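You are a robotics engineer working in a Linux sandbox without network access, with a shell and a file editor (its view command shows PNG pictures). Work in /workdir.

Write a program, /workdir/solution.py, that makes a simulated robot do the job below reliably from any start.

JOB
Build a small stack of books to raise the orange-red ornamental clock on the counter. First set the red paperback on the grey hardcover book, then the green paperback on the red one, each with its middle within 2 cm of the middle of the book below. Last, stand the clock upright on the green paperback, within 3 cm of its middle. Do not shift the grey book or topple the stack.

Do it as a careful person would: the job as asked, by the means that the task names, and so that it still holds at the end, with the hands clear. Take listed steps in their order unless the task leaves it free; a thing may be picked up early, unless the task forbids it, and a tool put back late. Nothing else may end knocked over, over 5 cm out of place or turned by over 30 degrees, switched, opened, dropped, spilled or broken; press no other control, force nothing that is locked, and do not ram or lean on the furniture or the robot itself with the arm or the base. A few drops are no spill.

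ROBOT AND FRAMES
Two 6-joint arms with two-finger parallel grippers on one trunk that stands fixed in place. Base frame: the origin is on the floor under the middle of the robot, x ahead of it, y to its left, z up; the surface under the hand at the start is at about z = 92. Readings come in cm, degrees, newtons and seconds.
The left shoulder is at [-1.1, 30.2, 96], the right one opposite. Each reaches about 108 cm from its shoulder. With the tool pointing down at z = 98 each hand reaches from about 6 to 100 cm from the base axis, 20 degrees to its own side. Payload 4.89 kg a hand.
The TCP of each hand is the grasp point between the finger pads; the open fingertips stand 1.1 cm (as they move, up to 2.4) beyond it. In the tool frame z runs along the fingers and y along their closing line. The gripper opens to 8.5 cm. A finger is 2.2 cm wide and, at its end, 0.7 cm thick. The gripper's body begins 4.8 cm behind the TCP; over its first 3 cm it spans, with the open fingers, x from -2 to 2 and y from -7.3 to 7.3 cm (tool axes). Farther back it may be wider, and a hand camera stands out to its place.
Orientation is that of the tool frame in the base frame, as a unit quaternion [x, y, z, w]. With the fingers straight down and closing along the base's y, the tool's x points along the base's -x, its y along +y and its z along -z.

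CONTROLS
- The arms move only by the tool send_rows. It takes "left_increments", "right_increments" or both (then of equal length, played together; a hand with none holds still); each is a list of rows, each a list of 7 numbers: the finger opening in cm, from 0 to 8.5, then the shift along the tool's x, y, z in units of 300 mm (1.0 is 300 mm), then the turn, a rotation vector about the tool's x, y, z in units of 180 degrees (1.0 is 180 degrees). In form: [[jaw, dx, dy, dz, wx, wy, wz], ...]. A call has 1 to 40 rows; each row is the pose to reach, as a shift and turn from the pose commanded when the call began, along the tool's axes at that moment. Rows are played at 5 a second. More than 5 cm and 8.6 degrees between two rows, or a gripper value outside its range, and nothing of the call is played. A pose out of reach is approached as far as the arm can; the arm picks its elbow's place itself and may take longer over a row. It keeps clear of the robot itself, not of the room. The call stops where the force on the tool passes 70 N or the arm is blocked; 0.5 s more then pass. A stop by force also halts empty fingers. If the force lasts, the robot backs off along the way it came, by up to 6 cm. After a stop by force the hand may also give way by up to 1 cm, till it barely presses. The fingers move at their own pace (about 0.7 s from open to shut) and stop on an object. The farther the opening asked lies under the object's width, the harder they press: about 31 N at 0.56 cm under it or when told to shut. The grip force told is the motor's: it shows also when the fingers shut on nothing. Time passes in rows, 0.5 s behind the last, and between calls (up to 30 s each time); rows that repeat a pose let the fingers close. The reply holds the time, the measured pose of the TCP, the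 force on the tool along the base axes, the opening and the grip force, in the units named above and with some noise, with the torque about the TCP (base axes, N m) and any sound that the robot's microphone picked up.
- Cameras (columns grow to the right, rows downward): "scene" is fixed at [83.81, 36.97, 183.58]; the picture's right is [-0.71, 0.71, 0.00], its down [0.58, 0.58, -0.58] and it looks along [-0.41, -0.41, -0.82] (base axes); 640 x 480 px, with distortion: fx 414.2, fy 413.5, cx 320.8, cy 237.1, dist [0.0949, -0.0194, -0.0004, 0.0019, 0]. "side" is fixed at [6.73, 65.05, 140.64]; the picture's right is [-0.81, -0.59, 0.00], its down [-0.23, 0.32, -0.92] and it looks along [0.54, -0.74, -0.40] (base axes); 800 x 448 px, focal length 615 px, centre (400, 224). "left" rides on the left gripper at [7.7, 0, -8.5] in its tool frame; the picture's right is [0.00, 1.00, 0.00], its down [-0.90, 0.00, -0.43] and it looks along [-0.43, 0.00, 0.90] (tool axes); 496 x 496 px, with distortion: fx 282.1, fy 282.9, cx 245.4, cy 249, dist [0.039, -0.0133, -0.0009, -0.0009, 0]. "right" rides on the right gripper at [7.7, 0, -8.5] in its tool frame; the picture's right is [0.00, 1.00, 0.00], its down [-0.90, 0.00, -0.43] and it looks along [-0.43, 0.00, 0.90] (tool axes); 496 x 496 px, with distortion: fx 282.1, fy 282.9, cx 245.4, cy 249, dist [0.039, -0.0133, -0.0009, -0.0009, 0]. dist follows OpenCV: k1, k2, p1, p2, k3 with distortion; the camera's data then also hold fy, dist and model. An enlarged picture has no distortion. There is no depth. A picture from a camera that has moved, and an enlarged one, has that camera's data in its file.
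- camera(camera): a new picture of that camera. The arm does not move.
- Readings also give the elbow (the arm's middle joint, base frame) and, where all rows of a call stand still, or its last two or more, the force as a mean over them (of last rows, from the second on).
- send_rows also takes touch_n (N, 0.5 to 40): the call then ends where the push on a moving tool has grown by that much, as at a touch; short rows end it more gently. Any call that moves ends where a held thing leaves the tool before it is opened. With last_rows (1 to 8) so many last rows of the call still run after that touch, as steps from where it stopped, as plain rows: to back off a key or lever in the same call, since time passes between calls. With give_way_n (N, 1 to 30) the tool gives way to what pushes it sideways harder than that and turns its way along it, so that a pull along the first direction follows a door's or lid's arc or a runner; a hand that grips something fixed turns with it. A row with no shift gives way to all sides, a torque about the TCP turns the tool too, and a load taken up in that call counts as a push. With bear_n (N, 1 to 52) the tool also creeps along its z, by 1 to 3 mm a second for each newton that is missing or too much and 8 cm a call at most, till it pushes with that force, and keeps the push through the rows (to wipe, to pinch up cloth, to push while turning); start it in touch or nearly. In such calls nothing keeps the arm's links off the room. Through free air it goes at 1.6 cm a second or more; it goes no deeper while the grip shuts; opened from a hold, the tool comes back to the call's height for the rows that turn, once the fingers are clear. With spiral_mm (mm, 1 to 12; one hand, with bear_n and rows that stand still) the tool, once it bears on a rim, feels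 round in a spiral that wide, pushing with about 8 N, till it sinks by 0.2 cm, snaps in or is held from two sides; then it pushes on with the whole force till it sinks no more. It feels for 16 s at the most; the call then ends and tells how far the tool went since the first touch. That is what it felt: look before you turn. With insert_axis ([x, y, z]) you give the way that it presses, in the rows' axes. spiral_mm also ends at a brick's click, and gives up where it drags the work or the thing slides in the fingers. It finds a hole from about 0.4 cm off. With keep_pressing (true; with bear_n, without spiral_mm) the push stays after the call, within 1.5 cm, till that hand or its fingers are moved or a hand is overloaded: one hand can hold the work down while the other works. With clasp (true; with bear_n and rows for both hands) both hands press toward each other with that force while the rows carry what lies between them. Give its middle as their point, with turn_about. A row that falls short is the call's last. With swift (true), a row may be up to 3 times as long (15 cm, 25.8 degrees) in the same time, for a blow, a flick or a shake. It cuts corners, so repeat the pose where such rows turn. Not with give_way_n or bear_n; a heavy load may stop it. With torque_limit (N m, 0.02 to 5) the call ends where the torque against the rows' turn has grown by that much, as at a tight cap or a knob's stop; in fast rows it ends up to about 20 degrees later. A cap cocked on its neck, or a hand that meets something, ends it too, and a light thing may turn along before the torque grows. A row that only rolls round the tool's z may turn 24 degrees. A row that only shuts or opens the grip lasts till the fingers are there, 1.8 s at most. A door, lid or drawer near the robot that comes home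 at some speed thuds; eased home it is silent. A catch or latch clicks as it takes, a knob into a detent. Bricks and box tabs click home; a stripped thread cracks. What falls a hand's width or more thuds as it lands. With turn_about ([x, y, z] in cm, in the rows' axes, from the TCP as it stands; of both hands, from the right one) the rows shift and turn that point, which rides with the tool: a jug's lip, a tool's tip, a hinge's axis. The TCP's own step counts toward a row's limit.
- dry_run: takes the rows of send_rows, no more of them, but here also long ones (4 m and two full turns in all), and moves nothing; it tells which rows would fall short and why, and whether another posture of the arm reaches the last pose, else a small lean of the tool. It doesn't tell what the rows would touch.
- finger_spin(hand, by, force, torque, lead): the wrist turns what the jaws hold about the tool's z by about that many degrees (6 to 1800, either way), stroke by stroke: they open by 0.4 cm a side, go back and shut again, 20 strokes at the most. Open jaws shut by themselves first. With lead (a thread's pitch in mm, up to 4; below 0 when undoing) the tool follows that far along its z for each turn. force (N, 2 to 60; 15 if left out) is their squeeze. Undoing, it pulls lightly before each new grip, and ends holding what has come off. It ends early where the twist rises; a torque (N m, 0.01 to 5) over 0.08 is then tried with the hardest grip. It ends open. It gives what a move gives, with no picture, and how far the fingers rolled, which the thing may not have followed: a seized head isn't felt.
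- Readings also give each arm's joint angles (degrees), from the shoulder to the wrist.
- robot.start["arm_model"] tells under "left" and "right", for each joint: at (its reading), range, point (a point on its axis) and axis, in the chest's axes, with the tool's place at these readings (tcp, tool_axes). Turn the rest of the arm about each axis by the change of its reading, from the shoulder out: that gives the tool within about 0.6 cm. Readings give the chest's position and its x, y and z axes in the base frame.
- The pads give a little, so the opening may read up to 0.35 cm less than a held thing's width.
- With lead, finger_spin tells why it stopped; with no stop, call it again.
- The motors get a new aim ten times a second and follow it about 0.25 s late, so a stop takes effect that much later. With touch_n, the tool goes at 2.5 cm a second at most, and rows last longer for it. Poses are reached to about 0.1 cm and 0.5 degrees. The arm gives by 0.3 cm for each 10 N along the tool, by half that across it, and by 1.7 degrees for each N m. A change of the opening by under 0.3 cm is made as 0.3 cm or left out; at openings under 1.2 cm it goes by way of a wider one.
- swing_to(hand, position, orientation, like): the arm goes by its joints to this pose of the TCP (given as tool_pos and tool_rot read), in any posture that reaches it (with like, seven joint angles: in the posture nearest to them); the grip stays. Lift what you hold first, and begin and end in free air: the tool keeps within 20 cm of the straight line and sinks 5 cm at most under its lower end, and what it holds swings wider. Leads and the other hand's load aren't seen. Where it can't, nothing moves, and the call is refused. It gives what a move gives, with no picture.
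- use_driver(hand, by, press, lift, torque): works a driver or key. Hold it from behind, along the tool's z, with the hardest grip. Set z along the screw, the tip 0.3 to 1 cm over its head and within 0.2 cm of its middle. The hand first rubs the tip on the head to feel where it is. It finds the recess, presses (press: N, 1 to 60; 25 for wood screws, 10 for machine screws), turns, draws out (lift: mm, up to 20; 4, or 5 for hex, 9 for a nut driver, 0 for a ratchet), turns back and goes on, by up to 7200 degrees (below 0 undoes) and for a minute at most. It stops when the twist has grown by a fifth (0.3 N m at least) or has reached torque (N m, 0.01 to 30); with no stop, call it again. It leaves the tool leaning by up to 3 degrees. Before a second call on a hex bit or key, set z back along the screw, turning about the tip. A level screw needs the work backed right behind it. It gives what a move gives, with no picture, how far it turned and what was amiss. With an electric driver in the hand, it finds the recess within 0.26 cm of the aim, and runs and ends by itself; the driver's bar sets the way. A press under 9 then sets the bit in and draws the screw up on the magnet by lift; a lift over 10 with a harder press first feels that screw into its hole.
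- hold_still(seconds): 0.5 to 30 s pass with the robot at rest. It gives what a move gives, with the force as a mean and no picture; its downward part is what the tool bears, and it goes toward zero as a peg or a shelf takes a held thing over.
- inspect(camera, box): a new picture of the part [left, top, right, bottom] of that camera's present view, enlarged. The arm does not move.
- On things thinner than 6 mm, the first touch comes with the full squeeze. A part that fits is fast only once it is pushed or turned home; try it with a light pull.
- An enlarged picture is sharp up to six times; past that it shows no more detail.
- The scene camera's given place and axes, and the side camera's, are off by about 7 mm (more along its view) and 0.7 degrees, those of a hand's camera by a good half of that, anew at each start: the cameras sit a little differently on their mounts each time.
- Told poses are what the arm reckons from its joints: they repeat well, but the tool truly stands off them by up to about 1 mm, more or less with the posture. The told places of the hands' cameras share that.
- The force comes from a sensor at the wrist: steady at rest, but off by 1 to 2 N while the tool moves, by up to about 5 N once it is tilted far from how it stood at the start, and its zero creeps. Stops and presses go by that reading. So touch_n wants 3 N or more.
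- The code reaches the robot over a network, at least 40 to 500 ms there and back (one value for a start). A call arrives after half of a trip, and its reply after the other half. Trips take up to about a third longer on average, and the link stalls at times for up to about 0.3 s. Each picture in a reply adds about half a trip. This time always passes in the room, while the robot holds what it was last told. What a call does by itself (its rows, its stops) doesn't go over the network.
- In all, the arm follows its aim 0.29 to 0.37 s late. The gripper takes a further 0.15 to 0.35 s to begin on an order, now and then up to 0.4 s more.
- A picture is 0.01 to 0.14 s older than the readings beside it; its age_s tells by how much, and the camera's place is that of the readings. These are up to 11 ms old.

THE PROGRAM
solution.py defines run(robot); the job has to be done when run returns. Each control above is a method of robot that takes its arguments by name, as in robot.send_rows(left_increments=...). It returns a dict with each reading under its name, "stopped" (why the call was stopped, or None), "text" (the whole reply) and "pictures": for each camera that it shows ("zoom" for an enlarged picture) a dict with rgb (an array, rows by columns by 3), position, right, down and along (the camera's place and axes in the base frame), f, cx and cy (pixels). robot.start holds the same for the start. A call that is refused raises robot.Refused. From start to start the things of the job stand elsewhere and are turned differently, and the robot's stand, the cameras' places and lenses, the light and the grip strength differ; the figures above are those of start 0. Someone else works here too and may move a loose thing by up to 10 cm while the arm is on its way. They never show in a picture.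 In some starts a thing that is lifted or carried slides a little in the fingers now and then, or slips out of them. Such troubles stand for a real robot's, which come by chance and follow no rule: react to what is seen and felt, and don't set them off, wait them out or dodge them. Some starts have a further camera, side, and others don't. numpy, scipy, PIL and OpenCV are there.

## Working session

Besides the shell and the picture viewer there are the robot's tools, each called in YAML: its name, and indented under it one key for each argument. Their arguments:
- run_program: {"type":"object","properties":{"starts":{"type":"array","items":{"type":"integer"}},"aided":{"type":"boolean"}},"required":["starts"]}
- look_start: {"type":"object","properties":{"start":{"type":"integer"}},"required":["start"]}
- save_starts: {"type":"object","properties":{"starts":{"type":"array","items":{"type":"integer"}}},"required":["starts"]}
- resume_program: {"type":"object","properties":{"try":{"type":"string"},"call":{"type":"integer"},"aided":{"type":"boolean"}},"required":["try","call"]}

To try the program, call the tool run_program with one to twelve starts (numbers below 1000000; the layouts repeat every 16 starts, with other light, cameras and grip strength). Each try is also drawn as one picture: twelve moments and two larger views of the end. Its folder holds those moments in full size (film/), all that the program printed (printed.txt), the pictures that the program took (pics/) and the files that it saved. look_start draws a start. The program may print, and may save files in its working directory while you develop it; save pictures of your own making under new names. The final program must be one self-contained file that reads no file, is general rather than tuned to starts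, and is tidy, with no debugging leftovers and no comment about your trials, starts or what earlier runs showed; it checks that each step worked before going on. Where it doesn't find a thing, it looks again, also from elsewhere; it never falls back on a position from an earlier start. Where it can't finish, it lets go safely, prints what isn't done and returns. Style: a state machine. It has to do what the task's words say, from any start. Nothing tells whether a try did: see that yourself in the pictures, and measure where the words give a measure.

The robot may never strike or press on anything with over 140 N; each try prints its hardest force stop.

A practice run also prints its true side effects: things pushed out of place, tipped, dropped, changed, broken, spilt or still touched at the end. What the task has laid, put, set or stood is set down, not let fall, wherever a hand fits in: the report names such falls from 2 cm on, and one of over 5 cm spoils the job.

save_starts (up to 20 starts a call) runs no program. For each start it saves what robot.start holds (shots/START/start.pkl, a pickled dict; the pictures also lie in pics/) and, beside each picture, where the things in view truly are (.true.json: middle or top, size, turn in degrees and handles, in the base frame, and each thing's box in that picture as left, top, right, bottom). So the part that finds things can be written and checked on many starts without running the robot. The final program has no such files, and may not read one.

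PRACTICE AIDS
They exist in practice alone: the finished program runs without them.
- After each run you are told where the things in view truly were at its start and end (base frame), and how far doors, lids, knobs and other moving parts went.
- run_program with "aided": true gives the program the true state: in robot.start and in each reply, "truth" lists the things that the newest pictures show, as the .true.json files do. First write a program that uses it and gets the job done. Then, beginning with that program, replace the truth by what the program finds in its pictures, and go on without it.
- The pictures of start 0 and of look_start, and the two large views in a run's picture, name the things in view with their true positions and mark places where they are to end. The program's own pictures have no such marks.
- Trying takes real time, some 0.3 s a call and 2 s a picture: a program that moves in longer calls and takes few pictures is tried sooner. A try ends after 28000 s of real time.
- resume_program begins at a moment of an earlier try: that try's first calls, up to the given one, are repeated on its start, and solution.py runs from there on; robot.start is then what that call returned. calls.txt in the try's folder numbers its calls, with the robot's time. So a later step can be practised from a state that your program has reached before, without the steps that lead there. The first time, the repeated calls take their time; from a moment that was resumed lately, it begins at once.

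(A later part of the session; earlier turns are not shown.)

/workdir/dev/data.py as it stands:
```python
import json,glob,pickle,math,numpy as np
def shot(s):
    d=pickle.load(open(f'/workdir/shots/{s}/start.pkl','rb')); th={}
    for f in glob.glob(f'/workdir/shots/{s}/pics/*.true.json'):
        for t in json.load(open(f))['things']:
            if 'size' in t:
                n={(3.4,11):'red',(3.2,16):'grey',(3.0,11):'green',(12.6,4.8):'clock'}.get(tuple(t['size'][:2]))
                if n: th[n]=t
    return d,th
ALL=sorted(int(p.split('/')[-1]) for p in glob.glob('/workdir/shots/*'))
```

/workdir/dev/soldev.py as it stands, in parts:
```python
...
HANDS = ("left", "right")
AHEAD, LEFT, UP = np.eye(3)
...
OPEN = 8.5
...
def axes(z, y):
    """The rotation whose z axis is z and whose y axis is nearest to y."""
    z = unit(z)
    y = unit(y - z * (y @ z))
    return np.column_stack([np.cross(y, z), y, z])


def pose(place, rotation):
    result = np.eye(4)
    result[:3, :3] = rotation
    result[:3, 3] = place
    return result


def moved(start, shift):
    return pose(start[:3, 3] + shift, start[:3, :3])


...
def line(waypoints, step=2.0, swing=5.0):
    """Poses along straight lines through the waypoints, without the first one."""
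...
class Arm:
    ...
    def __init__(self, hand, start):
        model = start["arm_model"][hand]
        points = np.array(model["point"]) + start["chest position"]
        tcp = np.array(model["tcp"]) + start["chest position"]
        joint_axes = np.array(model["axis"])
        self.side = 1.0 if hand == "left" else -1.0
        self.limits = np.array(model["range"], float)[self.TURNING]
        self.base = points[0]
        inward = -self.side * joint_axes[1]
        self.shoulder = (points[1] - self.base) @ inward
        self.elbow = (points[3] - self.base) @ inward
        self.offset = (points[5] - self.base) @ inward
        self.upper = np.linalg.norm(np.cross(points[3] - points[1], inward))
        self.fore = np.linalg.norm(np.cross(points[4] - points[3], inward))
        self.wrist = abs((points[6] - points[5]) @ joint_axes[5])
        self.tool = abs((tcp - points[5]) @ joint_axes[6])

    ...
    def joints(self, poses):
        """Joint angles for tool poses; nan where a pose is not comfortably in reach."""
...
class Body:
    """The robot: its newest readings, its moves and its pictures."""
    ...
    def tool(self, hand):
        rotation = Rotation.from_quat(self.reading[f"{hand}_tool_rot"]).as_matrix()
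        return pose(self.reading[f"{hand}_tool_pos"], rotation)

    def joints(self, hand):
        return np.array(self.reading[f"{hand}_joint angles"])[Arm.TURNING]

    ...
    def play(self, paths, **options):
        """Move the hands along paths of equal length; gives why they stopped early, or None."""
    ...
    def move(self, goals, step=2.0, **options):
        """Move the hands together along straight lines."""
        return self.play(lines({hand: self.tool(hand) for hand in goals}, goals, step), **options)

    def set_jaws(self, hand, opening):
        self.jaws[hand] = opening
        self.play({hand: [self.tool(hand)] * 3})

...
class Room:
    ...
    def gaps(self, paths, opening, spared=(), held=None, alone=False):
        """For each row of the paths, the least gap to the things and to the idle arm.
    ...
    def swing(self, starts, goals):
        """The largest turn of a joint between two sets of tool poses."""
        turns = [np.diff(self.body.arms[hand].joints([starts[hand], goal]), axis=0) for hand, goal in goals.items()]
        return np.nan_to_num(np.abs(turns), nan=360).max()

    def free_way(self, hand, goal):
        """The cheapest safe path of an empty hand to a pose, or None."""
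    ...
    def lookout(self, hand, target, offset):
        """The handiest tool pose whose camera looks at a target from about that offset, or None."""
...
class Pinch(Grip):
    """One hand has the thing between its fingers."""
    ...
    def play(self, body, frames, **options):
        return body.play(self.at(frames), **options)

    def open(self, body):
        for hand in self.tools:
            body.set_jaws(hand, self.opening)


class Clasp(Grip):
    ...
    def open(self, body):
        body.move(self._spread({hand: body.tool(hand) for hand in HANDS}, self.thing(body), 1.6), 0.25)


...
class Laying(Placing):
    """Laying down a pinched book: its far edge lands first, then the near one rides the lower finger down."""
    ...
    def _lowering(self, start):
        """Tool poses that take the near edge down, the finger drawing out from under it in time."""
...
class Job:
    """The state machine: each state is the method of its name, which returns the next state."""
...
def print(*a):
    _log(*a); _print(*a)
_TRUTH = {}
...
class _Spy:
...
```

```bash
cd /workdir/runs; ls 011_start4; grep -v '^  #' 011_start4/log.txt | cut -c1-300 | head -34; echo; grep -v '^  #' 011_start3/log.txt | cut -c1-300 | grep -v "in hand" | head -60
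```

```text
calls.txt
film
film.png
log.txt
pics
printed.txt
solution.py
  see #0 6.3s green (74.9 28.0 93.5) s0 q0.94/201 d0.65 e(1.2 0.0 -0.0) | red (45.2 -20.1 100.8) s0 q0.73/223 d0.64 e(0.4 -0.1 0.1) | clock (92.9 -30.7 101.3) s0 q0.72/192 d1.36 e(0.7 -0.3 0.0) | grey (63.8 5.9 93.6) s0 q0.77/574 d0.68 e(0.0 -0.1 -0.0)
CHOOSE None
   plan 0.7s red grey Pinch ['right'] cost 0.0 (180, -1) [-0. -0. -1.]
APPROACH red
  see #6 2.7s green (74.6 27.9 93.5) s0 q0.93/141 d0.62 e(0.9 -0.1 -0.0) | red (45.0 -20.4 100.8) s0 q0.83/222 d0.38 e(0.2 -0.4 0.1) | clock (92.8 -30.9 101.3) s0 q0.74/152 d1.58 e(0.6 -0.5 -0.0) | grey (63.8 5.5 93.6) s0 q0.80/382 d0.62 e(0.0 -0.5 -0.0)
GRASP red
CARRY red
  see #14 2.8s green (74.4 27.8 93.5) s0 q0.93/132 d0.61 e(0.7 -0.2 -0.0) | red (57.1 -5.8 106.5) s31 q0.79/195 d0.48 e(0.1 -0.4 0.0) | clock (92.6 -30.9 101.3) s0 q0.66/235 d1.52 e(0.4 -0.5 0.0) | grey (63.6 5.7 93.6) s0 q0.83/432 d0.41 e(-0.2 -0.3 -0.0)
     in hand [ 7.2 -0.   0.1] [-1.    0.01 -0.01]
CARRY red
  see #19 0.1s green (74.2 27.9 93.5) s0 q0.91/105 d0.59 e(0.5 -0.1 -0.0) | red (66.2 5.8 104.0) s35 q0.80/174 d0.52 e(0.1 -0.3 -0.1) | clock (92.6 -31.1 101.3) s0 q0.80/149 d1.36 e(0.4 -0.7 -0.0) | grey (63.7 5.7 93.6) s0 q0.77/409 d0.66 e(-0.1 -0.3 -0.0)
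     in hand [ 7.3 -0.1  0.1] [-1.    0.01 -0.01]
SET_DOWN red
RELEASE red
LOOK red
  see #30 0.1s green (74.2 28.0 93.5) s0 q0.92/149 d0.53 e(0.5 0.0 -0.0) | red (64.3 5.7 96.9) s0 q0.90/211 d0.39 e(0.1 -0.4 -0.0) | clock (92.6 -31.1 101.3) s0 q0.78/150 d1.42 e(0.4 -0.7 -0.0) | grey (63.7 5.9 93.6) s0 q0.83/404 d0.51 e(-0.1 -0.1 -0.0)
CHOOSE red
   plan 0.3s green red Clasp ['left', 'right'] cost 4.000033702847393 (180, 1) [ 0.   -0.5  -0.87] [-0.    0.34 -0.94]
APPROACH green
  see #37 1.3s green (78.3 20.9 93.5) s0 q0.79/182 d0.53 e(0.2 -0.0 -0.0) | red (64.3 5.7 96.9) s0 q0.80/66 d1.89 e(0.1 -0.4 -0.0) | clock (92.6 -31.2 101.3) s0 q0.77/117 d1.90 e(0.4 -0.8 -0.0) | grey (63.7 5.9 93.6) s0 q0.77/269 d0.78 e(-0.1 -0.1 -0.0)
CHOOSE green
CHOOSE: no grip on the green paperback is in reach and clear
RECOVER green
  see #42 2.5s green (78.3 20.8 93.5) s0 q0.82/205 d0.53 e(0.2 -0.1 -0.0) | red (64.3 5.7 96.9) s0 q0.76/83 d0.96 e(0.1 -0.4 -0.0) | clock (92.7 -31.2 101.3) s0 q0.74/119 d2.07 e(0.5 -0.8 -0.0) | grey (63.8 6.0 93.6) s0 q0.75/276 d0.72 e(-0.0 -0.0 -0.0)
LOOK green
  see #47 2.9s green (78.5 20.7 93.5) s0 q0.78/155 d0.57 e(0.4 -0.2 -0.0) | red (64.3 5.7 96.9) s0 q0.86/154 d0.48 e(0.1 -0.4 -0.0) | clock (92.7 -31.2 101.3) s0 q0.74/119 d2.06 e(0.5 -0.8 -0.0) | grey (63.8 6.0 93.6) s0 q0.73/311 d0.72 e(-0.0 -0.0 -0.0)
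CHOOSE green
CHOOSE: no grip on the green paperback is in reach and clear
RECOVER green
  see #52 2.9s green (78.5 20.6 93.5) s0 q0.77/157 d0.59 e(0.4 -0.3 -0.0) | red (64.4 5.7 96.9) s0 q0.89/151 d0.45 e(0.2 -0.4 -0.0) | clock (92.8 -31.2 101.3) s0 q0.74/119 d2.06 e(0.6 -0.8 -0.0) | grey (63.8 6.0 93.6) s0 q0.77/310 d0.64 e(-0.0 -0.0 -0.0)
LOOK green
  see #56 2.9s green (78.6 20.6 93.5) s0 q0.77/157 d0.59 e(0.5 -0.3 -0.0) | red (64.4 5.7 96.9) s0 q0.90/149 d0.44 e(0.2 -0.4 -0.0) | clock (92.8 -31.2 101.3) s0 q0.74/119 d2.07 e(0.6 -0.8 -0.0) | grey (63.8 6.0 93.6) s0 q0.77/310 d0.64 e(0.0 -0.0 -0.0)
CHOOSE green
CHOOSE: no grip on the green paperback is in reach and clear

  see #0 3.7s green (59.4 16.8 93.5) s0 q0.95/244 d0.45 e(0.7 -1.2 -0.0) | red (55.8 -38.6 100.7) s0 q0.93/207 d0.54 e(0.2 -0.7 0.0) | clock (85.8 -14.9 101.3) s0 q0.78/327 d0.98 e(-0.4 -0.7 0.0) | grey (48.5 -4.8 93.6) s0 q0.82/611 d0.53 e(-0.3 -0.8 0.0)
CHOOSE None
   plan 0.9s red grey Pinch ['right'] cost 0.0 (180, -1) [ 0. -0. -1.]
APPROACH red
  see #6 2.6s green (59.2 16.9 93.5) s0 q0.88/96 d0.63 e(0.5 -1.1 -0.0) | red (55.2 -38.1 100.8) s0 q0.93/233 d0.28 e(-0.4 -0.2 0.1) | clock (85.8 -14.8 101.3) s0 q0.73/102 d2.21 e(-0.4 -0.6 0.0) | grey (48.5 -4.8 93.6) s0 q0.82/323 d0.56 e(-0.3 -0.8 -0.0)
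GRASP red
CARRY red
  see #14 0.1s green (59.1 16.9 93.5) s0 q0.88/96 d0.63 e(0.4 -1.1 -0.0) | red (52.6 -19.3 105.8) s32 q0.79/132 d0.54 e(-0.3 -0.2 0.1) | clock (85.4 -14.6 101.3) s0 q0.78/241 d0.78 e(-0.8 -0.4 0.0) | grey (48.5 -4.6 93.6) s0 q0.80/320 d0.55 e(-0.3 -0.6 -0.0)
CARRY red
  see #19 0.1s green (59.1 17.0 93.5) s0 q0.84/109 d0.63 e(0.4 -1.0 -0.0) | red (51.1 -4.7 104.1) s35 q0.90/140 d0.32 e(-0.2 -0.2 -0.0) | clock (85.5 -14.5 101.3) s0 q0.78/274 d0.79 e(-0.7 -0.3 -0.0) | grey (48.5 -4.6 93.6) s0 q0.79/381 d0.61 e(-0.3 -0.6 -0.0)
SET_DOWN red
RELEASE red
LOOK red
  see #30 2.8s green (59.0 17.0 93.5) s0 q0.82/154 d0.62 e(0.3 -1.0 -0.0) | red (52.2 -4.8 96.9) s0 q0.96/211 d0.33 e(-0.1 -0.4 -0.0) | clock (85.5 -14.5 101.3) s0 q0.74/102 d2.13 e(-0.7 -0.3 -0.0) | grey (48.6 -4.7 93.6) s0 q0.89/337 d0.42 e(-0.2 -0.7 -0.0)
CHOOSE red
   plan 0.6s red grey Clasp ['left', 'right'] cost 3.2000220894906084 (180, -1) [ 0.   -0.5  -0.87] [-0.    0.5  -0.87]
APPROACH red
  see #36 0.1s green (59.1 17.1 93.5) s0 q0.86/117 d0.60 e(0.4 -0.9 -0.0) | red (52.2 -4.8 96.9) s0 q0.88/259 d0.37 e(-0.1 -0.4 -0.0) | clock (85.5 -14.5 101.3) s0 q0.78/62 d3.29 e(-0.7 -0.3 -0.0) | grey (48.7 -4.6 93.6) s0 q0.68/233 d0.74 e(-0.1 -0.6 -0.0)
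GRASP red
CARRY red
  see #48 0.1s green (59.1 17.1 93.5) s0 q0.86/80 d1.35 e(0.4 -0.9 -0.0) | red (48.1 -4.6 99.0) s1 q0.79/108 d1.78 e(-0.7 -0.0 -0.3) | clock (85.5 -14.5 101.3) s0 q0.84/75 d2.78 e(-0.7 -0.3 -0.0) | grey (49.0 -4.4 93.6) s0 q0.83/159 d0.49 e(0.2 -0.4 -0.0)
SET_DOWN red
RELEASE red
LOOK red
  see #58 3.5s green (59.0 17.3 93.5) s0 q0.83/198 d0.59 e(0.3 -0.7 -0.0) | red (49.5 -4.4 96.9) s0 q0.95/239 d0.32 e(-0.2 -0.0 0.0) | clock (85.5 -14.5 101.3) s0 q0.74/112 d2.05 e(-0.7 -0.3 -0.0) | grey (49.0 -4.5 93.6) s0 q0.76/353 d0.64 e(0.2 -0.5 -0.0)
CHOOSE red
   plan 0.4s green red Clasp ['left', 'right'] cost 4.000096012248517 (180, 1) [-0.   -0.5  -0.87] [ 0.    0.34 -0.94]
APPROACH green
  see #64 0.1s green (58.8 17.5 93.5) s0 q0.80/227 d0.47 e(0.1 -0.5 -0.0) | red (49.6 -4.5 96.9) s0 q0.93/139 d0.61 e(-0.1 -0.1 0.0) | clock (85.5 -14.5 101.3) s0 q0.78/87 d2.90 e(-0.7 -0.3 -0.0) | grey (49.0 -4.4 93.6) s0 q0.86/298 d0.74 e(0.2 -0.4 -0.0)
GRASP green
CARRY green
  see #79 0.1s green (50.0 -4.5 102.4) s0 q0.81/109 d0.48 e(0.4 -0.0 -0.2) | red (49.6 -4.5 96.9) s0 q0.93/58 d1.99 e(-0.1 -0.1 0.0) | clock (85.5 -14.5 101.3) s0 q0.79/73 d2.82 e(-0.7 -0.3 -0.0) | grey (49.0 -4.4 93.6) s0 q0.86/193 d0.64 e(0.2 -0.4 -0.0)
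SET_DOWN green
RELEASE green
LOOK green
  see #89 1.8s green (49.0 -4.8 100.1) s0 q0.82/236 d0.47 e(-0.2 -0.3 0.0) | red (49.6 -4.5 96.9) s0 kept(0.30/127) e(-0.1 -0.1 0.0) | clock (85.6 -14.5 101.3) s0 q0.72/109 d2.19 e(-0.6 -0.3 -0.0) | grey (48.9 -4.4 93.6) s0 q0.78/340 d0.58 e(0.1 -0.4 -0.0)
CHOOSE green
   plan 0.3s clock green Pinch ['right'] cost 9.600000000000001 (47, 1) [ 0.12  0.39 -0.91]
APPROACH clock
  see #94 2.4s green (49.1 -4.9 100.1) s0 q0.92/151 d0.49 e(-0.1 -0.4 0.0) | red (49.6 -4.5 96.9) s0 kept(0.15/89) e(-0.1 -0.1 0.0) | clock (85.4 -14.2 101.3) s0 q0.74/144 d0.67 e(-0.8 -0.0 0.0) | grey (48.6 -4.5 93.6) s0 q0.87/270 d0.49 e(-0.2 -0.5 -0.0)
GRASP clock
CARRY clock
  see #102 0.1s green (48.9 -4.9 100.1) s0 q0.89/210 d0.39 e(-0.3 -0.4 0.0) | red (49.6 -4.5 96.9) s0 kept(0.32/120) e(-0.1 -0.1 0.0) | clock (65.2 -9.0 110.4) s1 q0.60/187 d0.72 e(-0.5 0.1 -0.1) | grey (48.5 -4.6 93.6) s0 q0.91/360 d0.39 e(-0.3 -0.6 -0.0)
CARRY clock
  see #107 0.1s green (48.9 -4.9 100.1) s0 q0.78/185 d0.67 e(-0.3 -0.4 0.0) | red (49.6 -4.5 96.9) s0 kept(0.35/116) e(-0.1 -0.1 0.0) | clock (49.0 -5.0 113.4) s0 q0.61/220 d0.72 e(-0.4 0.2 -0.1) | grey (48.6 -4.7 93.6) s0 q0.83/377 d0.53 e(-0.2 -0.7 -0.0)
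SET_DOWN clock
RELEASE clock
LOOK clock
  see #116 2.6s green (48.9 -4.8 100.1) s0 q0.76/189 d0.63 e(-0.3 -0.3 0.0) | red (49.6 -4.5 96.9) s0 kept(0.30/127) e(-0.1 -0.1 0.0) | clock (49.1 -4.6 110.9) s0 q0.62/280 d0.97 e(-0.1 0.2 0.0) | grey (48.6 -4.7 93.6) s0 q0.80/340 d0.54 e(-0.2 -0.7 -0.0)
CHOOSE clock
FINISH clock
done: the red paperback is on the grey hardcover, 1.0 cm from its middle
done: the green paperback is on the red paperback, 0.7 cm from its middle
done: the clock is on the green paperback, 0.3 cm from its middle
```

View /workdir/runs/011_start4/film.png

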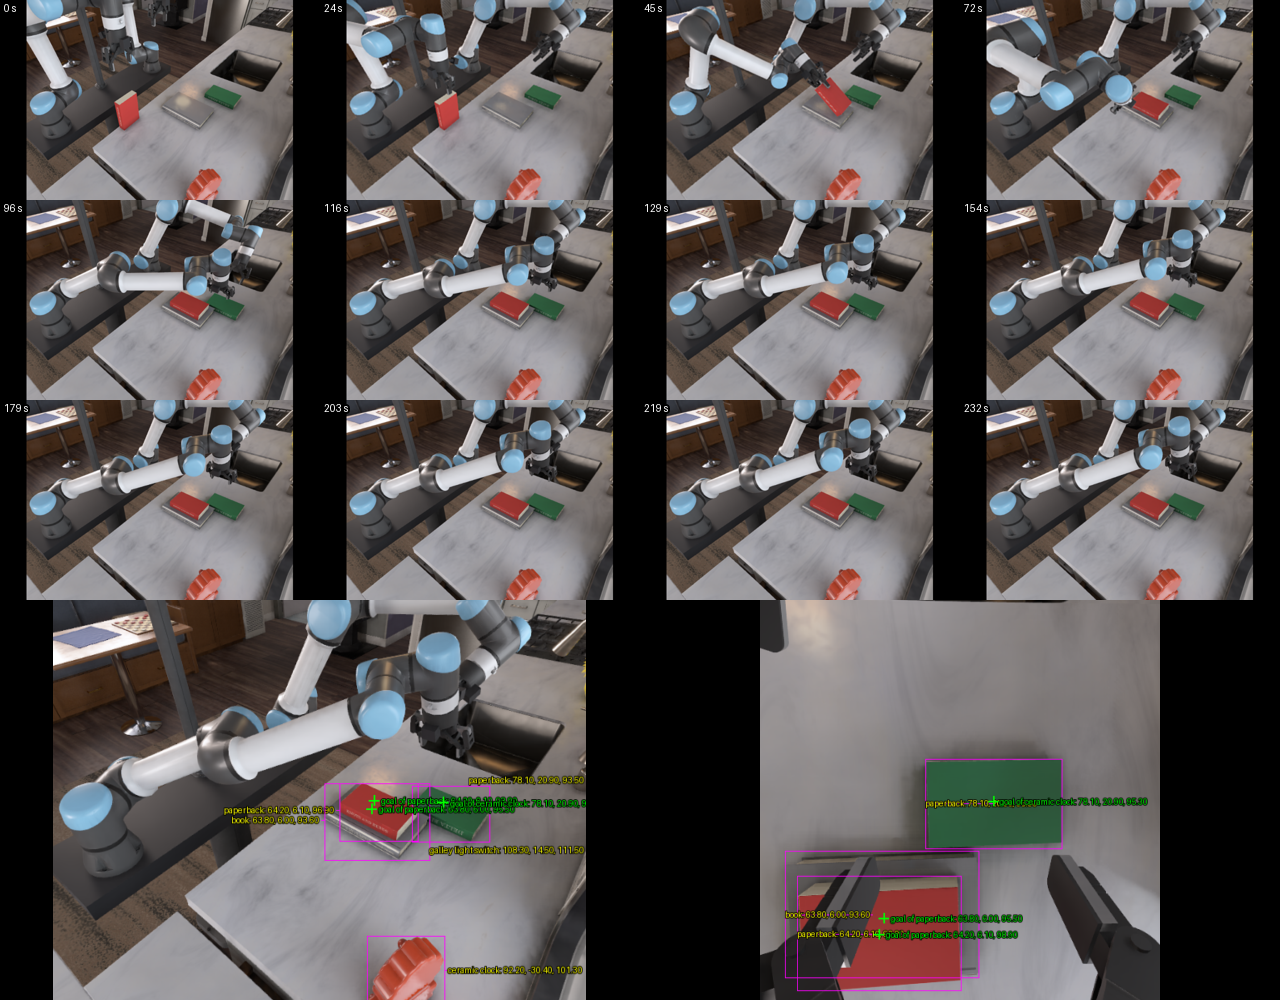

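```bash
cd /workdir/runs; sed -n '/SET_DOWN red/,/LOOK red/p' 011_start3/log.txt | head -12 | cut -c1-200; sed -n 18,28p 011_start3/calls.txt | cut -c1-150
cd ../dev; cat > x1.py <<'E'
def run(robot):
    robot=_Spy(robot); b=Body.__new__(Body); b.robot=robot; b.reading=robot.start
    b.jaws={'left':8.5,'right':0}
    def tr(tag):
        robot.camera(camera='left'); print(tag,_TRUTH['red']['centre'],_TRUTH['red']['tilt'],_TRUTH['red']['foot_top_z'],b.reading['right_force'],b.reading['right_tool_pos'])
    tr('touch')
    goal=pose([48.5,-4.6,96.9],np.eye(3)); tool=pose([-7.15,0,0],axes(AHEAD,UP))
    g=Pinch({'right':tool},UP,3.4,6.4,0); L=Laying('red',g,goal)
    start=b.tool('right'); b.set_jaws('right',6); tr('open')
    poses,away=L._lowering(start)
    for i in range(0,len(poses)-1,2):
        b.play({'right':line(poses[i:i+3],0.4)},touch_n=12); tr(i)
E
cat soldev.py x1.py > ../solution.py
```

```text
SET_DOWN red
  #20 t32.1 rows 2 r[45.38, -4.52, 106.94] F[-0.6, 4.6, -5.1] w3.4  
  #21 t34.5 rows 14 r[45.35, -4.56, 105.58] F[-0.6, 4.9, -3.5] w3.4 stopped in row 9 (right hand): the force on the tool changed by as much as was asked; the commanded pose now l 
RELEASE red
  #22 t36.4 rows 3 r[45.36, -4.56, 105.59] F[-0.9, 5.0, -2.8] w6.08  
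  #23 t43.0 rows 30 r[38.7, -4.53, 100.86] F[-0.3, 4.9, -1.5] w6.05  
  #24 t44.6 rows 5 r[36.66, -4.49, 107.84] F[-0.8, 4.1, -2.3] w6.05  
  #25 t53.3 rows 40 r[45.41, -21.32, 109.01] F[0.2, -1.1, 1.4] w8.53  
  #26 t56.3 rows 12 r[48.91, -26.5, 116.74] F[-0.4, -1.0, 2.5] w8.53  
LOOK red
SET_DOWN red
  #49 t94.2 rows 4 l[49.71, 2.59, 98.62] F[2.3, 25.2, -1.3] w8.55 r[49.66, -11.31, 98.73] F[-0.4, -25.5, 1.0] w8.55  
18 30.8 s camera
19 30.9 s camera
20 32.1 s send_rows
21 34.5 s send_rows
22 36.4 s send_rows
23 43.0 s send_rows
24 44.6 s send_rows
25 53.3 s send_rows
26 56.3 s send_rows
27 56.4 s camera
28 56.5 s camera
```

resume_program:
  try: "011_start3"
  call: 21
  aided: true

```text
start 3: the program ran to its end; ended at 48 s after 17 calls; force stops 0; side effects: none; picture: runs/012_start3/film.png
truly, at the start (base frame, cm): paperback middle [55.6, -37.9, 100.7], turned 0.0 degrees; book middle [48.8, -4.0, 93.6], turned -180.0 degrees; paperback middle [58.7, 18.0, 93.5], turned 178.0 degrees; ceramic clock middle [86.2, -14.2, 101.3], turned -108.0 degrees
truly, at the end (base frame, cm): paperback middle [49.4, -4.3, 96.9], turned -49.0 degrees; book middle [48.8, -4.0, 93.6], turned 133.0 degrees; paperback middle [58.7, 18.0, 93.5], turned 178.0 degrees; ceramic clock middle [86.2, -14.2, 101.3], turned -108.0 degrees; detergent drawer middle [31.6, 7.6, 78.8], slid to 0.0 (shut 0.0, open 15.0); wash temperature dial middle [25.6, -22.1, 81.9], turned to -60.0 degrees (shut -60.0, open 60.0); washer delay button middle [25.9, -14.0, 76.1], slid to -0.0 (shut 0.0, open 0.3); washer power button middle [25.9, -19.6, 75.9], slid to -0.0 (shut 0.0, open 0.3); washer start button middle [25.9, -24.6, 75.9], slid to -0.0 (shut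 0.0, open 0.3); wash program dial middle [25.4, -35.0, 79.7], turned to 0.0 degrees (shut 0.0, open 260.0)
truly, parts that move: detergent drawer slides from 0 (shut) to 150 (open) mm: 0 at the start, 0 to 0 on the way, 0 at the end; wash program dial turns from 0 (shut) to 260 (open) degrees: 0 at the start, 0 to 0 on the way, 0 at the end; wash temperature dial turns from -60 (shut) to 60 (open) degrees: -60 at the start, -60 to -60 on the way, -60 at the end; washer power button slides from 0 (shut) to 3 (open) mm: -0 at the start, -0 to -0 on the way, -0 at the end; washer delay button slides from 0 (shut) to 3 (open) mm: -0 at the start, -0 to -0 on the way, -0 at the end; washer start button slides from 0 (shut) to 3 (open) mm: -0 at the start, -0 to -0 on the way, -0 at the end; washer soak button slides from 0 (shut) to 3 (open) mm: -0 at the start, -0 to -0 on the way, -0 at the end
touch [51.3, -4.4, 101.5] 56 [95.2, 107.9] [-0.6, 4.9, -3.5] [45.36, -4.53, 105.57]
open [50.8, -4.3, 101.1] 60 [95.2, 106.9] [-1.0, 4.7, -3.4] [45.38, -4.52, 105.59]
0 [50.3, -4.3, 100.3] 66 [95.2, 105.3] [-1.3, 5.1, -2.9] [44.61, -4.55, 103.77]
2 [50.0, -4.3, 99.6] 72 [95.2, 104.0] [-1.1, 4.4, -3.2] [44.06, -4.52, 102.38]
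4 [49.8, -4.3, 98.9] 76 [95.2, 102.7] [-1.3, 4.7, -3.1] [43.75, -4.54, 101.09]
6 [49.6, -4.3, 98.3] 81 [95.2, 101.3] [-0.8, 5.2, -3.1] [42.54, -4.55, 100.42]
8 [49.4, -4.3, 97.7] 85 [95.2, 100.1] [-1.1, 5.0, -3.2] [41.3, -4.49, 100.08]
10 [49.4, -4.3, 96.9] 90 [95.2, 98.6] [-1.1, 4.4, -1.5] [40.26, -4.56, 99.57]
12 [49.4, -4.3, 96.9] 90 [95.2, 98.6] [-0.9, 4.1, -2.2] [38.68, -4.51, 100.8]
```

```bash
cd /workdir/runs; ls 011_start3/film; cd ../dev; cat mont.py; cat > x2.py <<'E'
def run(robot):
    robot=_Spy(robot); b=Body.__new__(Body); b.robot=robot; b.reading=robot.start
    def tr(tag):
        robot.camera(camera='left'); print(tag,_TRUTH['red']['centre'],_TRUTH['red']['tilt'],_TRUTH['red']['foot_top_z'])
    tr('now'); robot.camera(camera='side')
E
cat soldev.py x2.py > ../solution.py
```

```text
00_0s.png
01_21s.png
02_31s.png
03_53s.png
04_77s.png
05_91s.png
06_113s.png
07_136s.png
08_155s.png
09_182s.png
10_201s.png
11_212s.png
import sys
from PIL import Image
def mont(files,cols,out,scale=1):
    ims=[Image.open(f).convert('RGB') if isinstance(f,str) else f for f in files]
    w=max(i.width for i in ims); h=max(i.height for i in ims); rows=(len(ims)+cols-1)//cols
    M=Image.new('RGB',(w*cols,h*rows))
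    for k,i in enumerate(ims): M.paste(i,((k%cols)*w,(k//cols)*h))
    if scale!=1: M=M.resize((int(M.width*scale),int(M.height*scale)),Image.LANCZOS)
    M.save(out)
if __name__=='__main__':
    mont(sys.argv[4:],int(sys.argv[1]),sys.argv[3],float(sys.argv[2]))
```

resume_program:
  try: "011_start3"
  call: 23
  aided: true

```text
start 3: the program ran to its end; ended at 43 s after 2 calls; force stops 0; side effects: none; picture: runs/013_start3/film.png
truly, at the start (base frame, cm): paperback middle [55.6, -37.9, 100.7], turned 0.0 degrees; book middle [48.8, -4.0, 93.6], turned -180.0 degrees; paperback middle [58.7, 18.0, 93.5], turned 178.0 degrees; ceramic clock middle [86.2, -14.2, 101.3], turned -108.0 degrees
truly, at the end (base frame, cm): paperback middle [49.3, -4.3, 96.9], turned -50.0 degrees; book middle [48.8, -4.0, 93.6], turned 130.0 degrees; paperback middle [58.7, 18.0, 93.5], turned 178.0 degrees; ceramic clock middle [86.2, -14.2, 101.3], turned -108.0 degrees; detergent drawer middle [31.6, 7.6, 78.8], slid to 0.0 (shut 0.0, open 15.0); wash temperature dial middle [25.6, -22.1, 81.9], turned to -60.0 degrees (shut -60.0, open 60.0); washer delay button middle [25.9, -14.0, 76.1], slid to -0.0 (shut 0.0, open 0.3); washer power button middle [25.9, -19.6, 75.9], slid to -0.0 (shut 0.0, open 0.3); washer start button middle [25.9, -24.6, 75.9], slid to -0.0 (shut 0.0, open 0.3); wash program dial middle [25.4, -35.0, 79.7], turned to 0.0 degrees (shut 0.0, open 260.0)
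truly, parts that move: detergent drawer slides from 0 (shut) to 150 (open) mm: 0 at the start, 0 to 0 on the way, 0 at the end; wash temperature dial turns from -60 (shut) to 60 (open) degrees: -60 at the start, -60 to -60 on the way, -60 at the end; washer delay button slides from 0 (shut) to 3 (open) mm: -0 at the start, -0 to -0 on the way, -0 at the end; washer power button slides from 0 (shut) to 3 (open) mm: -0 at the start, -0 to -0 on the way, -0 at the end; washer start button slides from 0 (shut) to 3 (open) mm: -0 at the start, -0 to -0 on the way, -0 at the end; wash program dial turns from 0 (shut) to 260 (open) degrees: 0 at the start, 0 to 0 on the way, 0 at the end
now [49.3, -4.3, 96.9] 90 [95.2, 98.6]
```

resume_program:
  try: "011_start3"
  call: 26
  aided: true

```text
start 3: the program ran to its end; ended at 57 s after 2 calls; force stops 0; side effects: none; picture: runs/014_start3/film.png
truly, at the start (base frame, cm): paperback middle [55.6, -37.9, 100.7], turned 0.0 degrees; book middle [48.8, -4.0, 93.6], turned -180.0 degrees; paperback middle [58.7, 18.0, 93.5], turned 178.0 degrees; ceramic clock middle [86.2, -14.2, 101.3], turned -108.0 degrees
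truly, at the end (base frame, cm): paperback middle [52.3, -4.4, 96.9], turned -10.0 degrees; book middle [48.8, -4.0, 93.6], turned 165.0 degrees; paperback middle [58.7, 18.0, 93.5], turned 178.0 degrees; ceramic clock middle [86.2, -14.2, 101.3], turned -108.0 degrees; wash temperature dial middle [25.6, -22.1, 81.9], turned to -60.0 degrees (shut -60.0, open 60.0); detergent drawer middle [31.6, 7.6, 78.8], slid to 0.0 (shut 0.0, open 15.0); wash program dial middle [25.4, -35.0, 79.7], turned to 0.0 degrees (shut 0.0, open 260.0)
truly, parts that move: detergent drawer slides from 0 (shut) to 150 (open) mm: 0 at the start, 0 to 0 on the way, 0 at the end; wash temperature dial turns from -60 (shut) to 60 (open) degrees: -60 at the start, -60 to -60 on the way, -60 at the end; washer delay button slides from 0 (shut) to 3 (open) mm: -0 at the start, -0 to -0 on the way, -0 at the end; washer power button slides from 0 (shut) to 3 (open) mm: -0 at the start, -0 to -0 on the way, -0 at the end; washer start button slides from 0 (shut) to 3 (open) mm: -0 at the start, -0 to -0 on the way, -0 at the end; wash program dial turns from 0 (shut) to 260 (open) degrees: 0 at the start, 0 to 0 on the way, 0 at the end
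now [52.3, -4.4, 96.9] 90 [95.2, 98.6]
```

```bash
cd /workdir/dev; cat > x3.py <<'E'
import pickle
def run(robot):
    robot=_Spy(robot); st=dict(robot.start); st['arm_model']=ARM; st['pictures']={'scene':0}; robot.start=st
    j=Job(robot); b=j.body
    j.scene.frames={'grey':pose([48.5,-4.6,93.6],np.eye(3)),'red':pose([48.5,-4.6,96.9],np.eye(3))}
    goal=j.room.lookout('right',np.array([48.5,-4.6,99.6]),np.array([-4,-30,24])); way=j.room.free_way('right',goal)
    print(b.joints('right'),b.arms['right'].joints(goal)); gaps=j.room.gaps({'right':way},OPEN); print(gaps.round(1))
    for i in range(0,len(way),8):
        b.play({'right':way[i:i+8]}); robot.camera(camera='left'); robot.camera(camera='side'); print(i,_TRUTH['red']['centre'],b.reading['right_force'])
E
python3 - <<'E'
from data import shot
d,_=shot(3); open('x3.py','a').write('ARM='+repr(d['arm_model'])+'\n')
E
cat soldev.py x3.py > ../solution.py
```

```text
(no output)
```

resume_program:
  try: "011_start3"
  call: 24
  aided: true

```text
start 3: the program ran to its end; ended at 61 s after 21 calls; force stops 0; side effects: none; picture: runs/015_start3/film.png
truly, at the start (base frame, cm): paperback middle [55.6, -37.9, 100.7], turned 0.0 degrees; book middle [48.8, -4.0, 93.6], turned -180.0 degrees; paperback middle [58.7, 18.0, 93.5], turned 178.0 degrees; ceramic clock middle [86.2, -14.2, 101.3], turned -108.0 degrees
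truly, at the end (base frame, cm): paperback middle [52.3, -4.4, 96.9], turned -10.0 degrees; book middle [48.8, -4.0, 93.6], turned 165.0 degrees; paperback middle [58.7, 18.0, 93.5], turned 178.0 degrees; ceramic clock middle [86.2, -14.2, 101.3], turned -108.0 degrees; wash temperature dial middle [25.6, -22.1, 81.9], turned to -60.0 degrees (shut -60.0, open 60.0); detergent drawer middle [31.6, 7.6, 78.8], slid to 0.0 (shut 0.0, open 15.0); wash program dial middle [25.4, -35.0, 79.7], turned to 0.0 degrees (shut 0.0, open 260.0)
truly, parts that move: detergent drawer slides from 0 (shut) to 150 (open) mm: 0 at the start, 0 to 0 on the way, 0 at the end; wash temperature dial turns from -60 (shut) to 60 (open) degrees: -60 at the start, -60 to -60 on the way, -60 at the end; washer delay button slides from 0 (shut) to 3 (open) mm: -0 at the start, -0 to -0 on the way, -0 at the end; washer power button slides from 0 (shut) to 3 (open) mm: -0 at the start, -0 to -0 on the way, -0 at the end; washer start button slides from 0 (shut) to 3 (open) mm: -0 at the start, -0 to -0 on the way, -0 at the end; wash program dial turns from 0 (shut) to 260 (open) degrees: 0 at the start, 0 to 0 on the way, 0 at the end
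[ 52.2  -5.7 128.1 159.3 127.2 129.6] [[-18.39539643   4.06995831  87.39361796  46.6101009   52.20454543
  -39.43276172]]
[ 8.4  9.7 10.  10.   9.9  9.3  8.7  8.2  7.8  7.3  7.   6.7  6.4  6.2
  6.1  6.2  6.4  6.6  6.5  6.2  5.9  5.6  5.4  5.3  5.2  5.3  5.4  5.6
  5.9  6.3  6.7  7.1  7.6  8.1  8.7  9.3 10.  10.  10.  10.  10.  10.
 10.  10.  10.  10.  10.  10.  10.  10.  10.  10. ]
0 [49.3, -4.3, 96.9] [-0.6, 4.4, -1.5]
8 [49.3, -4.3, 96.9] [-0.1, 1.9, -1.0]
16 [52.3, -4.4, 96.9] [0.0, 0.1, -0.1]
24 [52.3, -4.4, 96.9] [-0.5, -0.9, 0.5]
32 [52.3, -4.4, 96.9] [-0.5, -1.5, 1.8]
40 [52.3, -4.4, 96.9] [-0.4, -1.4, 2.5]
48 [52.3, -4.4, 96.9] [-0.3, -1.5, 2.4]
```

```bash
cd /workdir/runs/015_start3; ls pics | grep png; python3 ../../dev/mont.py 2 0.8 /tmp/m.png $(ls pics/*side.png | sed -n 2,5p)
```

```text
033_left.png
034_side.png
037_left.png
038_side.png
040_left.png
041_side.png
043_left.png
044_side.png
047_left.png
048_side.png
050_left.png
051_side.png
053_left.png
054_side.png
```

View /tmp/m.png

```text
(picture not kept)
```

```bash
cd /workdir/runs; sed -n '/see #37/,/see #47/p' 011_start4/log.txt | cut -c1-160; cd ../dev; cat > x4.py <<'E'
def run(robot):
    robot=_Spy(robot); st=dict(robot.start); st['arm_model']=ARM; st['pictures']={'scene':0}; robot.start=st
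    j=Job(robot); b=j.body
    def tr(tag):
        robot.camera(camera='left'); print(tag,_TRUTH['green']['centre'],b.reading['left_force'],b.reading['left_tool_pos'])
    j.scene.frames={'grey':pose([63.8,6,93.6],np.eye(3)),'red':pose([64.2,6,96.9],np.eye(3)),'green':pose([78.1,20.9,93.5],np.eye(3))}
    for h in HANDS:
        g=j.room.lookout(h,np.array([63.8,6,99.6]),np.array([-4,30*b.arms[h].side,24]))
        print(h,b.joints(h),b.arms[h].joints(b.tool(h)),g is None,g is not None and j.room.free_way(h,g) is None, j.room.gaps({h:b.tool(h)[None]},OPEN))
    b.move({'right':moved(b.tool('right'),[-8,-18,14])})
    T=pose([78.1,20.9,99],axes(-UP,AHEAD))
    if np.isnan(b.arms['left'].joints(T)).any() or j.room.swing({'left':b.tool('left')},{'left':T})>120: T=pose([78.1,20.9,99],axes(-UP,-AHEAD))
    b.play({'left':j.room.free_way('left',T)})
    b.move({'left':moved(T,-5*UP)},0.3,touch_n=4); tr('touch')
    for press in (0.3,0.6):
        P=moved(b.tool('left'),-0.3*UP)
        b.play({'left':[P]*3}); tr(press)
        b.move({'left':moved(b.tool('left'),[-2,4,0])},0.4); tr('slid')
    b.move({'left':moved(b.tool('left'),6*UP)}); tr('up')
E
python3 - <<'E'
from data import shot
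d,_=shot(4); open('x4.py','a').write('ARM='+repr(d['arm_model'])+'\n')
E
cat soldev.py x4.py > ../solution.py
```

```text
  see #37 1.3s green (78.3 20.9 93.5) s0 q0.79/182 d0.53 e(0.2 -0.0 -0.0) | red (64.3 5.7 96.9) s0 q0.80/66 d1.89 e(0.1 -0.4 -0.0) | clock (92.6 -31.2 101.3) s0
CHOOSE green
CHOOSE: no grip on the green paperback is in reach and clear
RECOVER green
  #38 t102.4 rows 8 l[74.18, 36.21, 106.94] F[1.1, 0.2, 0.0] w8.52 r[74.1, 19.76, 106.04] F[-0.2, 1.4, -0.2] w8.52  ['right hand out of reach, approached as far
  see #42 2.5s green (78.3 20.8 93.5) s0 q0.82/205 d0.53 e(0.2 -0.1 -0.0) | red (64.3 5.7 96.9) s0 q0.76/83 d0.96 e(0.1 -0.4 -0.0) | clock (92.7 -31.2 101.3) s0
  #43 t115.7 rows 35 l[64.13, 27.77, 116.74] F[2.7, -0.3, -1.2] w8.52  
LOOK green
  see #47 2.9s green (78.5 20.7 93.5) s0 q0.78/155 d0.57 e(0.4 -0.2 -0.0) | red (64.3 5.7 96.9) s0 q0.86/154 d0.48 e(0.1 -0.4 -0.0) | clock (92.7 -31.2 101.3) s
```

resume_program:
  try: "011_start4"
  call: 33
  aided: true

```text
start 4: the program ran to its end; ended at 123 s after 14 calls; force stops 0; side effects: none; picture: runs/016_start4/film.png
truly, at the start (base frame, cm): paperback middle [44.8, -20.0, 100.7], turned 0.0 degrees; book middle [63.8, 6.0, 93.6], turned -180.0 degrees; paperback middle [73.7, 28.0, 93.5], turned 178.0 degrees; ceramic clock middle [92.2, -30.4, 101.3], turned -108.0 degrees; wash temperature dial middle [40.6, -12.1, 81.9], turned to -60.0 degrees (shut -60.0, open 60.0)
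truly, at the end (base frame, cm): paperback middle [64.2, 6.1, 96.9], turned 34.0 degrees; book middle [63.8, 6.0, 93.6], turned -146.0 degrees; paperback middle [75.5, 27.1, 93.5], turned -177.0 degrees; ceramic clock middle [92.2, -30.4, 101.3], turned -108.0 degrees; detergent drawer middle [46.6, 17.6, 78.8], slid to 0.0 (shut 0.0, open 15.0); galley light switch middle [108.3, 14.5, 111.5], turned to 6.0 degrees (shut -6.0, open 6.0)
truly, parts that move: wash temperature dial turns from -60 (shut) to 60 (open) degrees: -60 at the start, -60 to -60 on the way, -60 at the end; detergent drawer slides from 0 (shut) to 150 (open) mm: 0 at the start, 0 to 0 on the way, 0 at the end; wash program dial turns from 0 (shut) to 260 (open) degrees: 0 at the start, 0 to 0 on the way, 0 at the end; washer start button slides from 0 (shut) to 3 (open) mm: -0 at the start, -0 to -0 on the way, -0 at the end; washer power button slides from 0 (shut) to 3 (open) mm: -0 at the start, -0 to -0 on the way, -0 at the end; washer delay button slides from 0 (shut) to 3 (open) mm: -0 at the start, -0 to -0 on the way, -0 at the end; washer extra rinse button slides from 0 (shut) to 3 (open) mm: -0 at the start, -0 to -0 on the way, -0 at the end; washer soak button slides from 0 (shut) to 3 (open) mm: -0 at the start, -0 to -0 on the way, -0 at the end
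left [-16.6  27.2  78.   95.7  61.1  70.8] [[-16.60798974  27.26752947  77.89412917  95.7029982   61.21106277
   70.87529972]] False False [4.3122221]
right [ 29.2  60.3  22.4  92.9  72.5 120.6] [[ 29.21183513  60.40138543  22.27174974  92.69428172  72.47449449
  120.51358918]] False False [4.3122221]
touch [78.1, 20.9, 93.5] [-0.1, 0.6, 1.6] [78.11, 20.89, 96.08]
0.3 [78.1, 20.9, 93.5] [-0.1, 1.4, 5.9] [78.11, 20.89, 96.07]
slid [77.2, 23.2, 93.5] [1.1, -2.8, 6.0] [76.2, 24.81, 96.03]
0.6 [77.2, 23.2, 93.5] [1.1, -1.8, 11.7] [76.2, 24.81, 96.03]
slid [75.5, 27.1, 93.5] [1.4, -0.7, 9.1] [74.24, 28.87, 96.0]
up [75.5, 27.1, 93.5] [0.1, 0.6, -0.1] [74.22, 28.9, 101.47]
```

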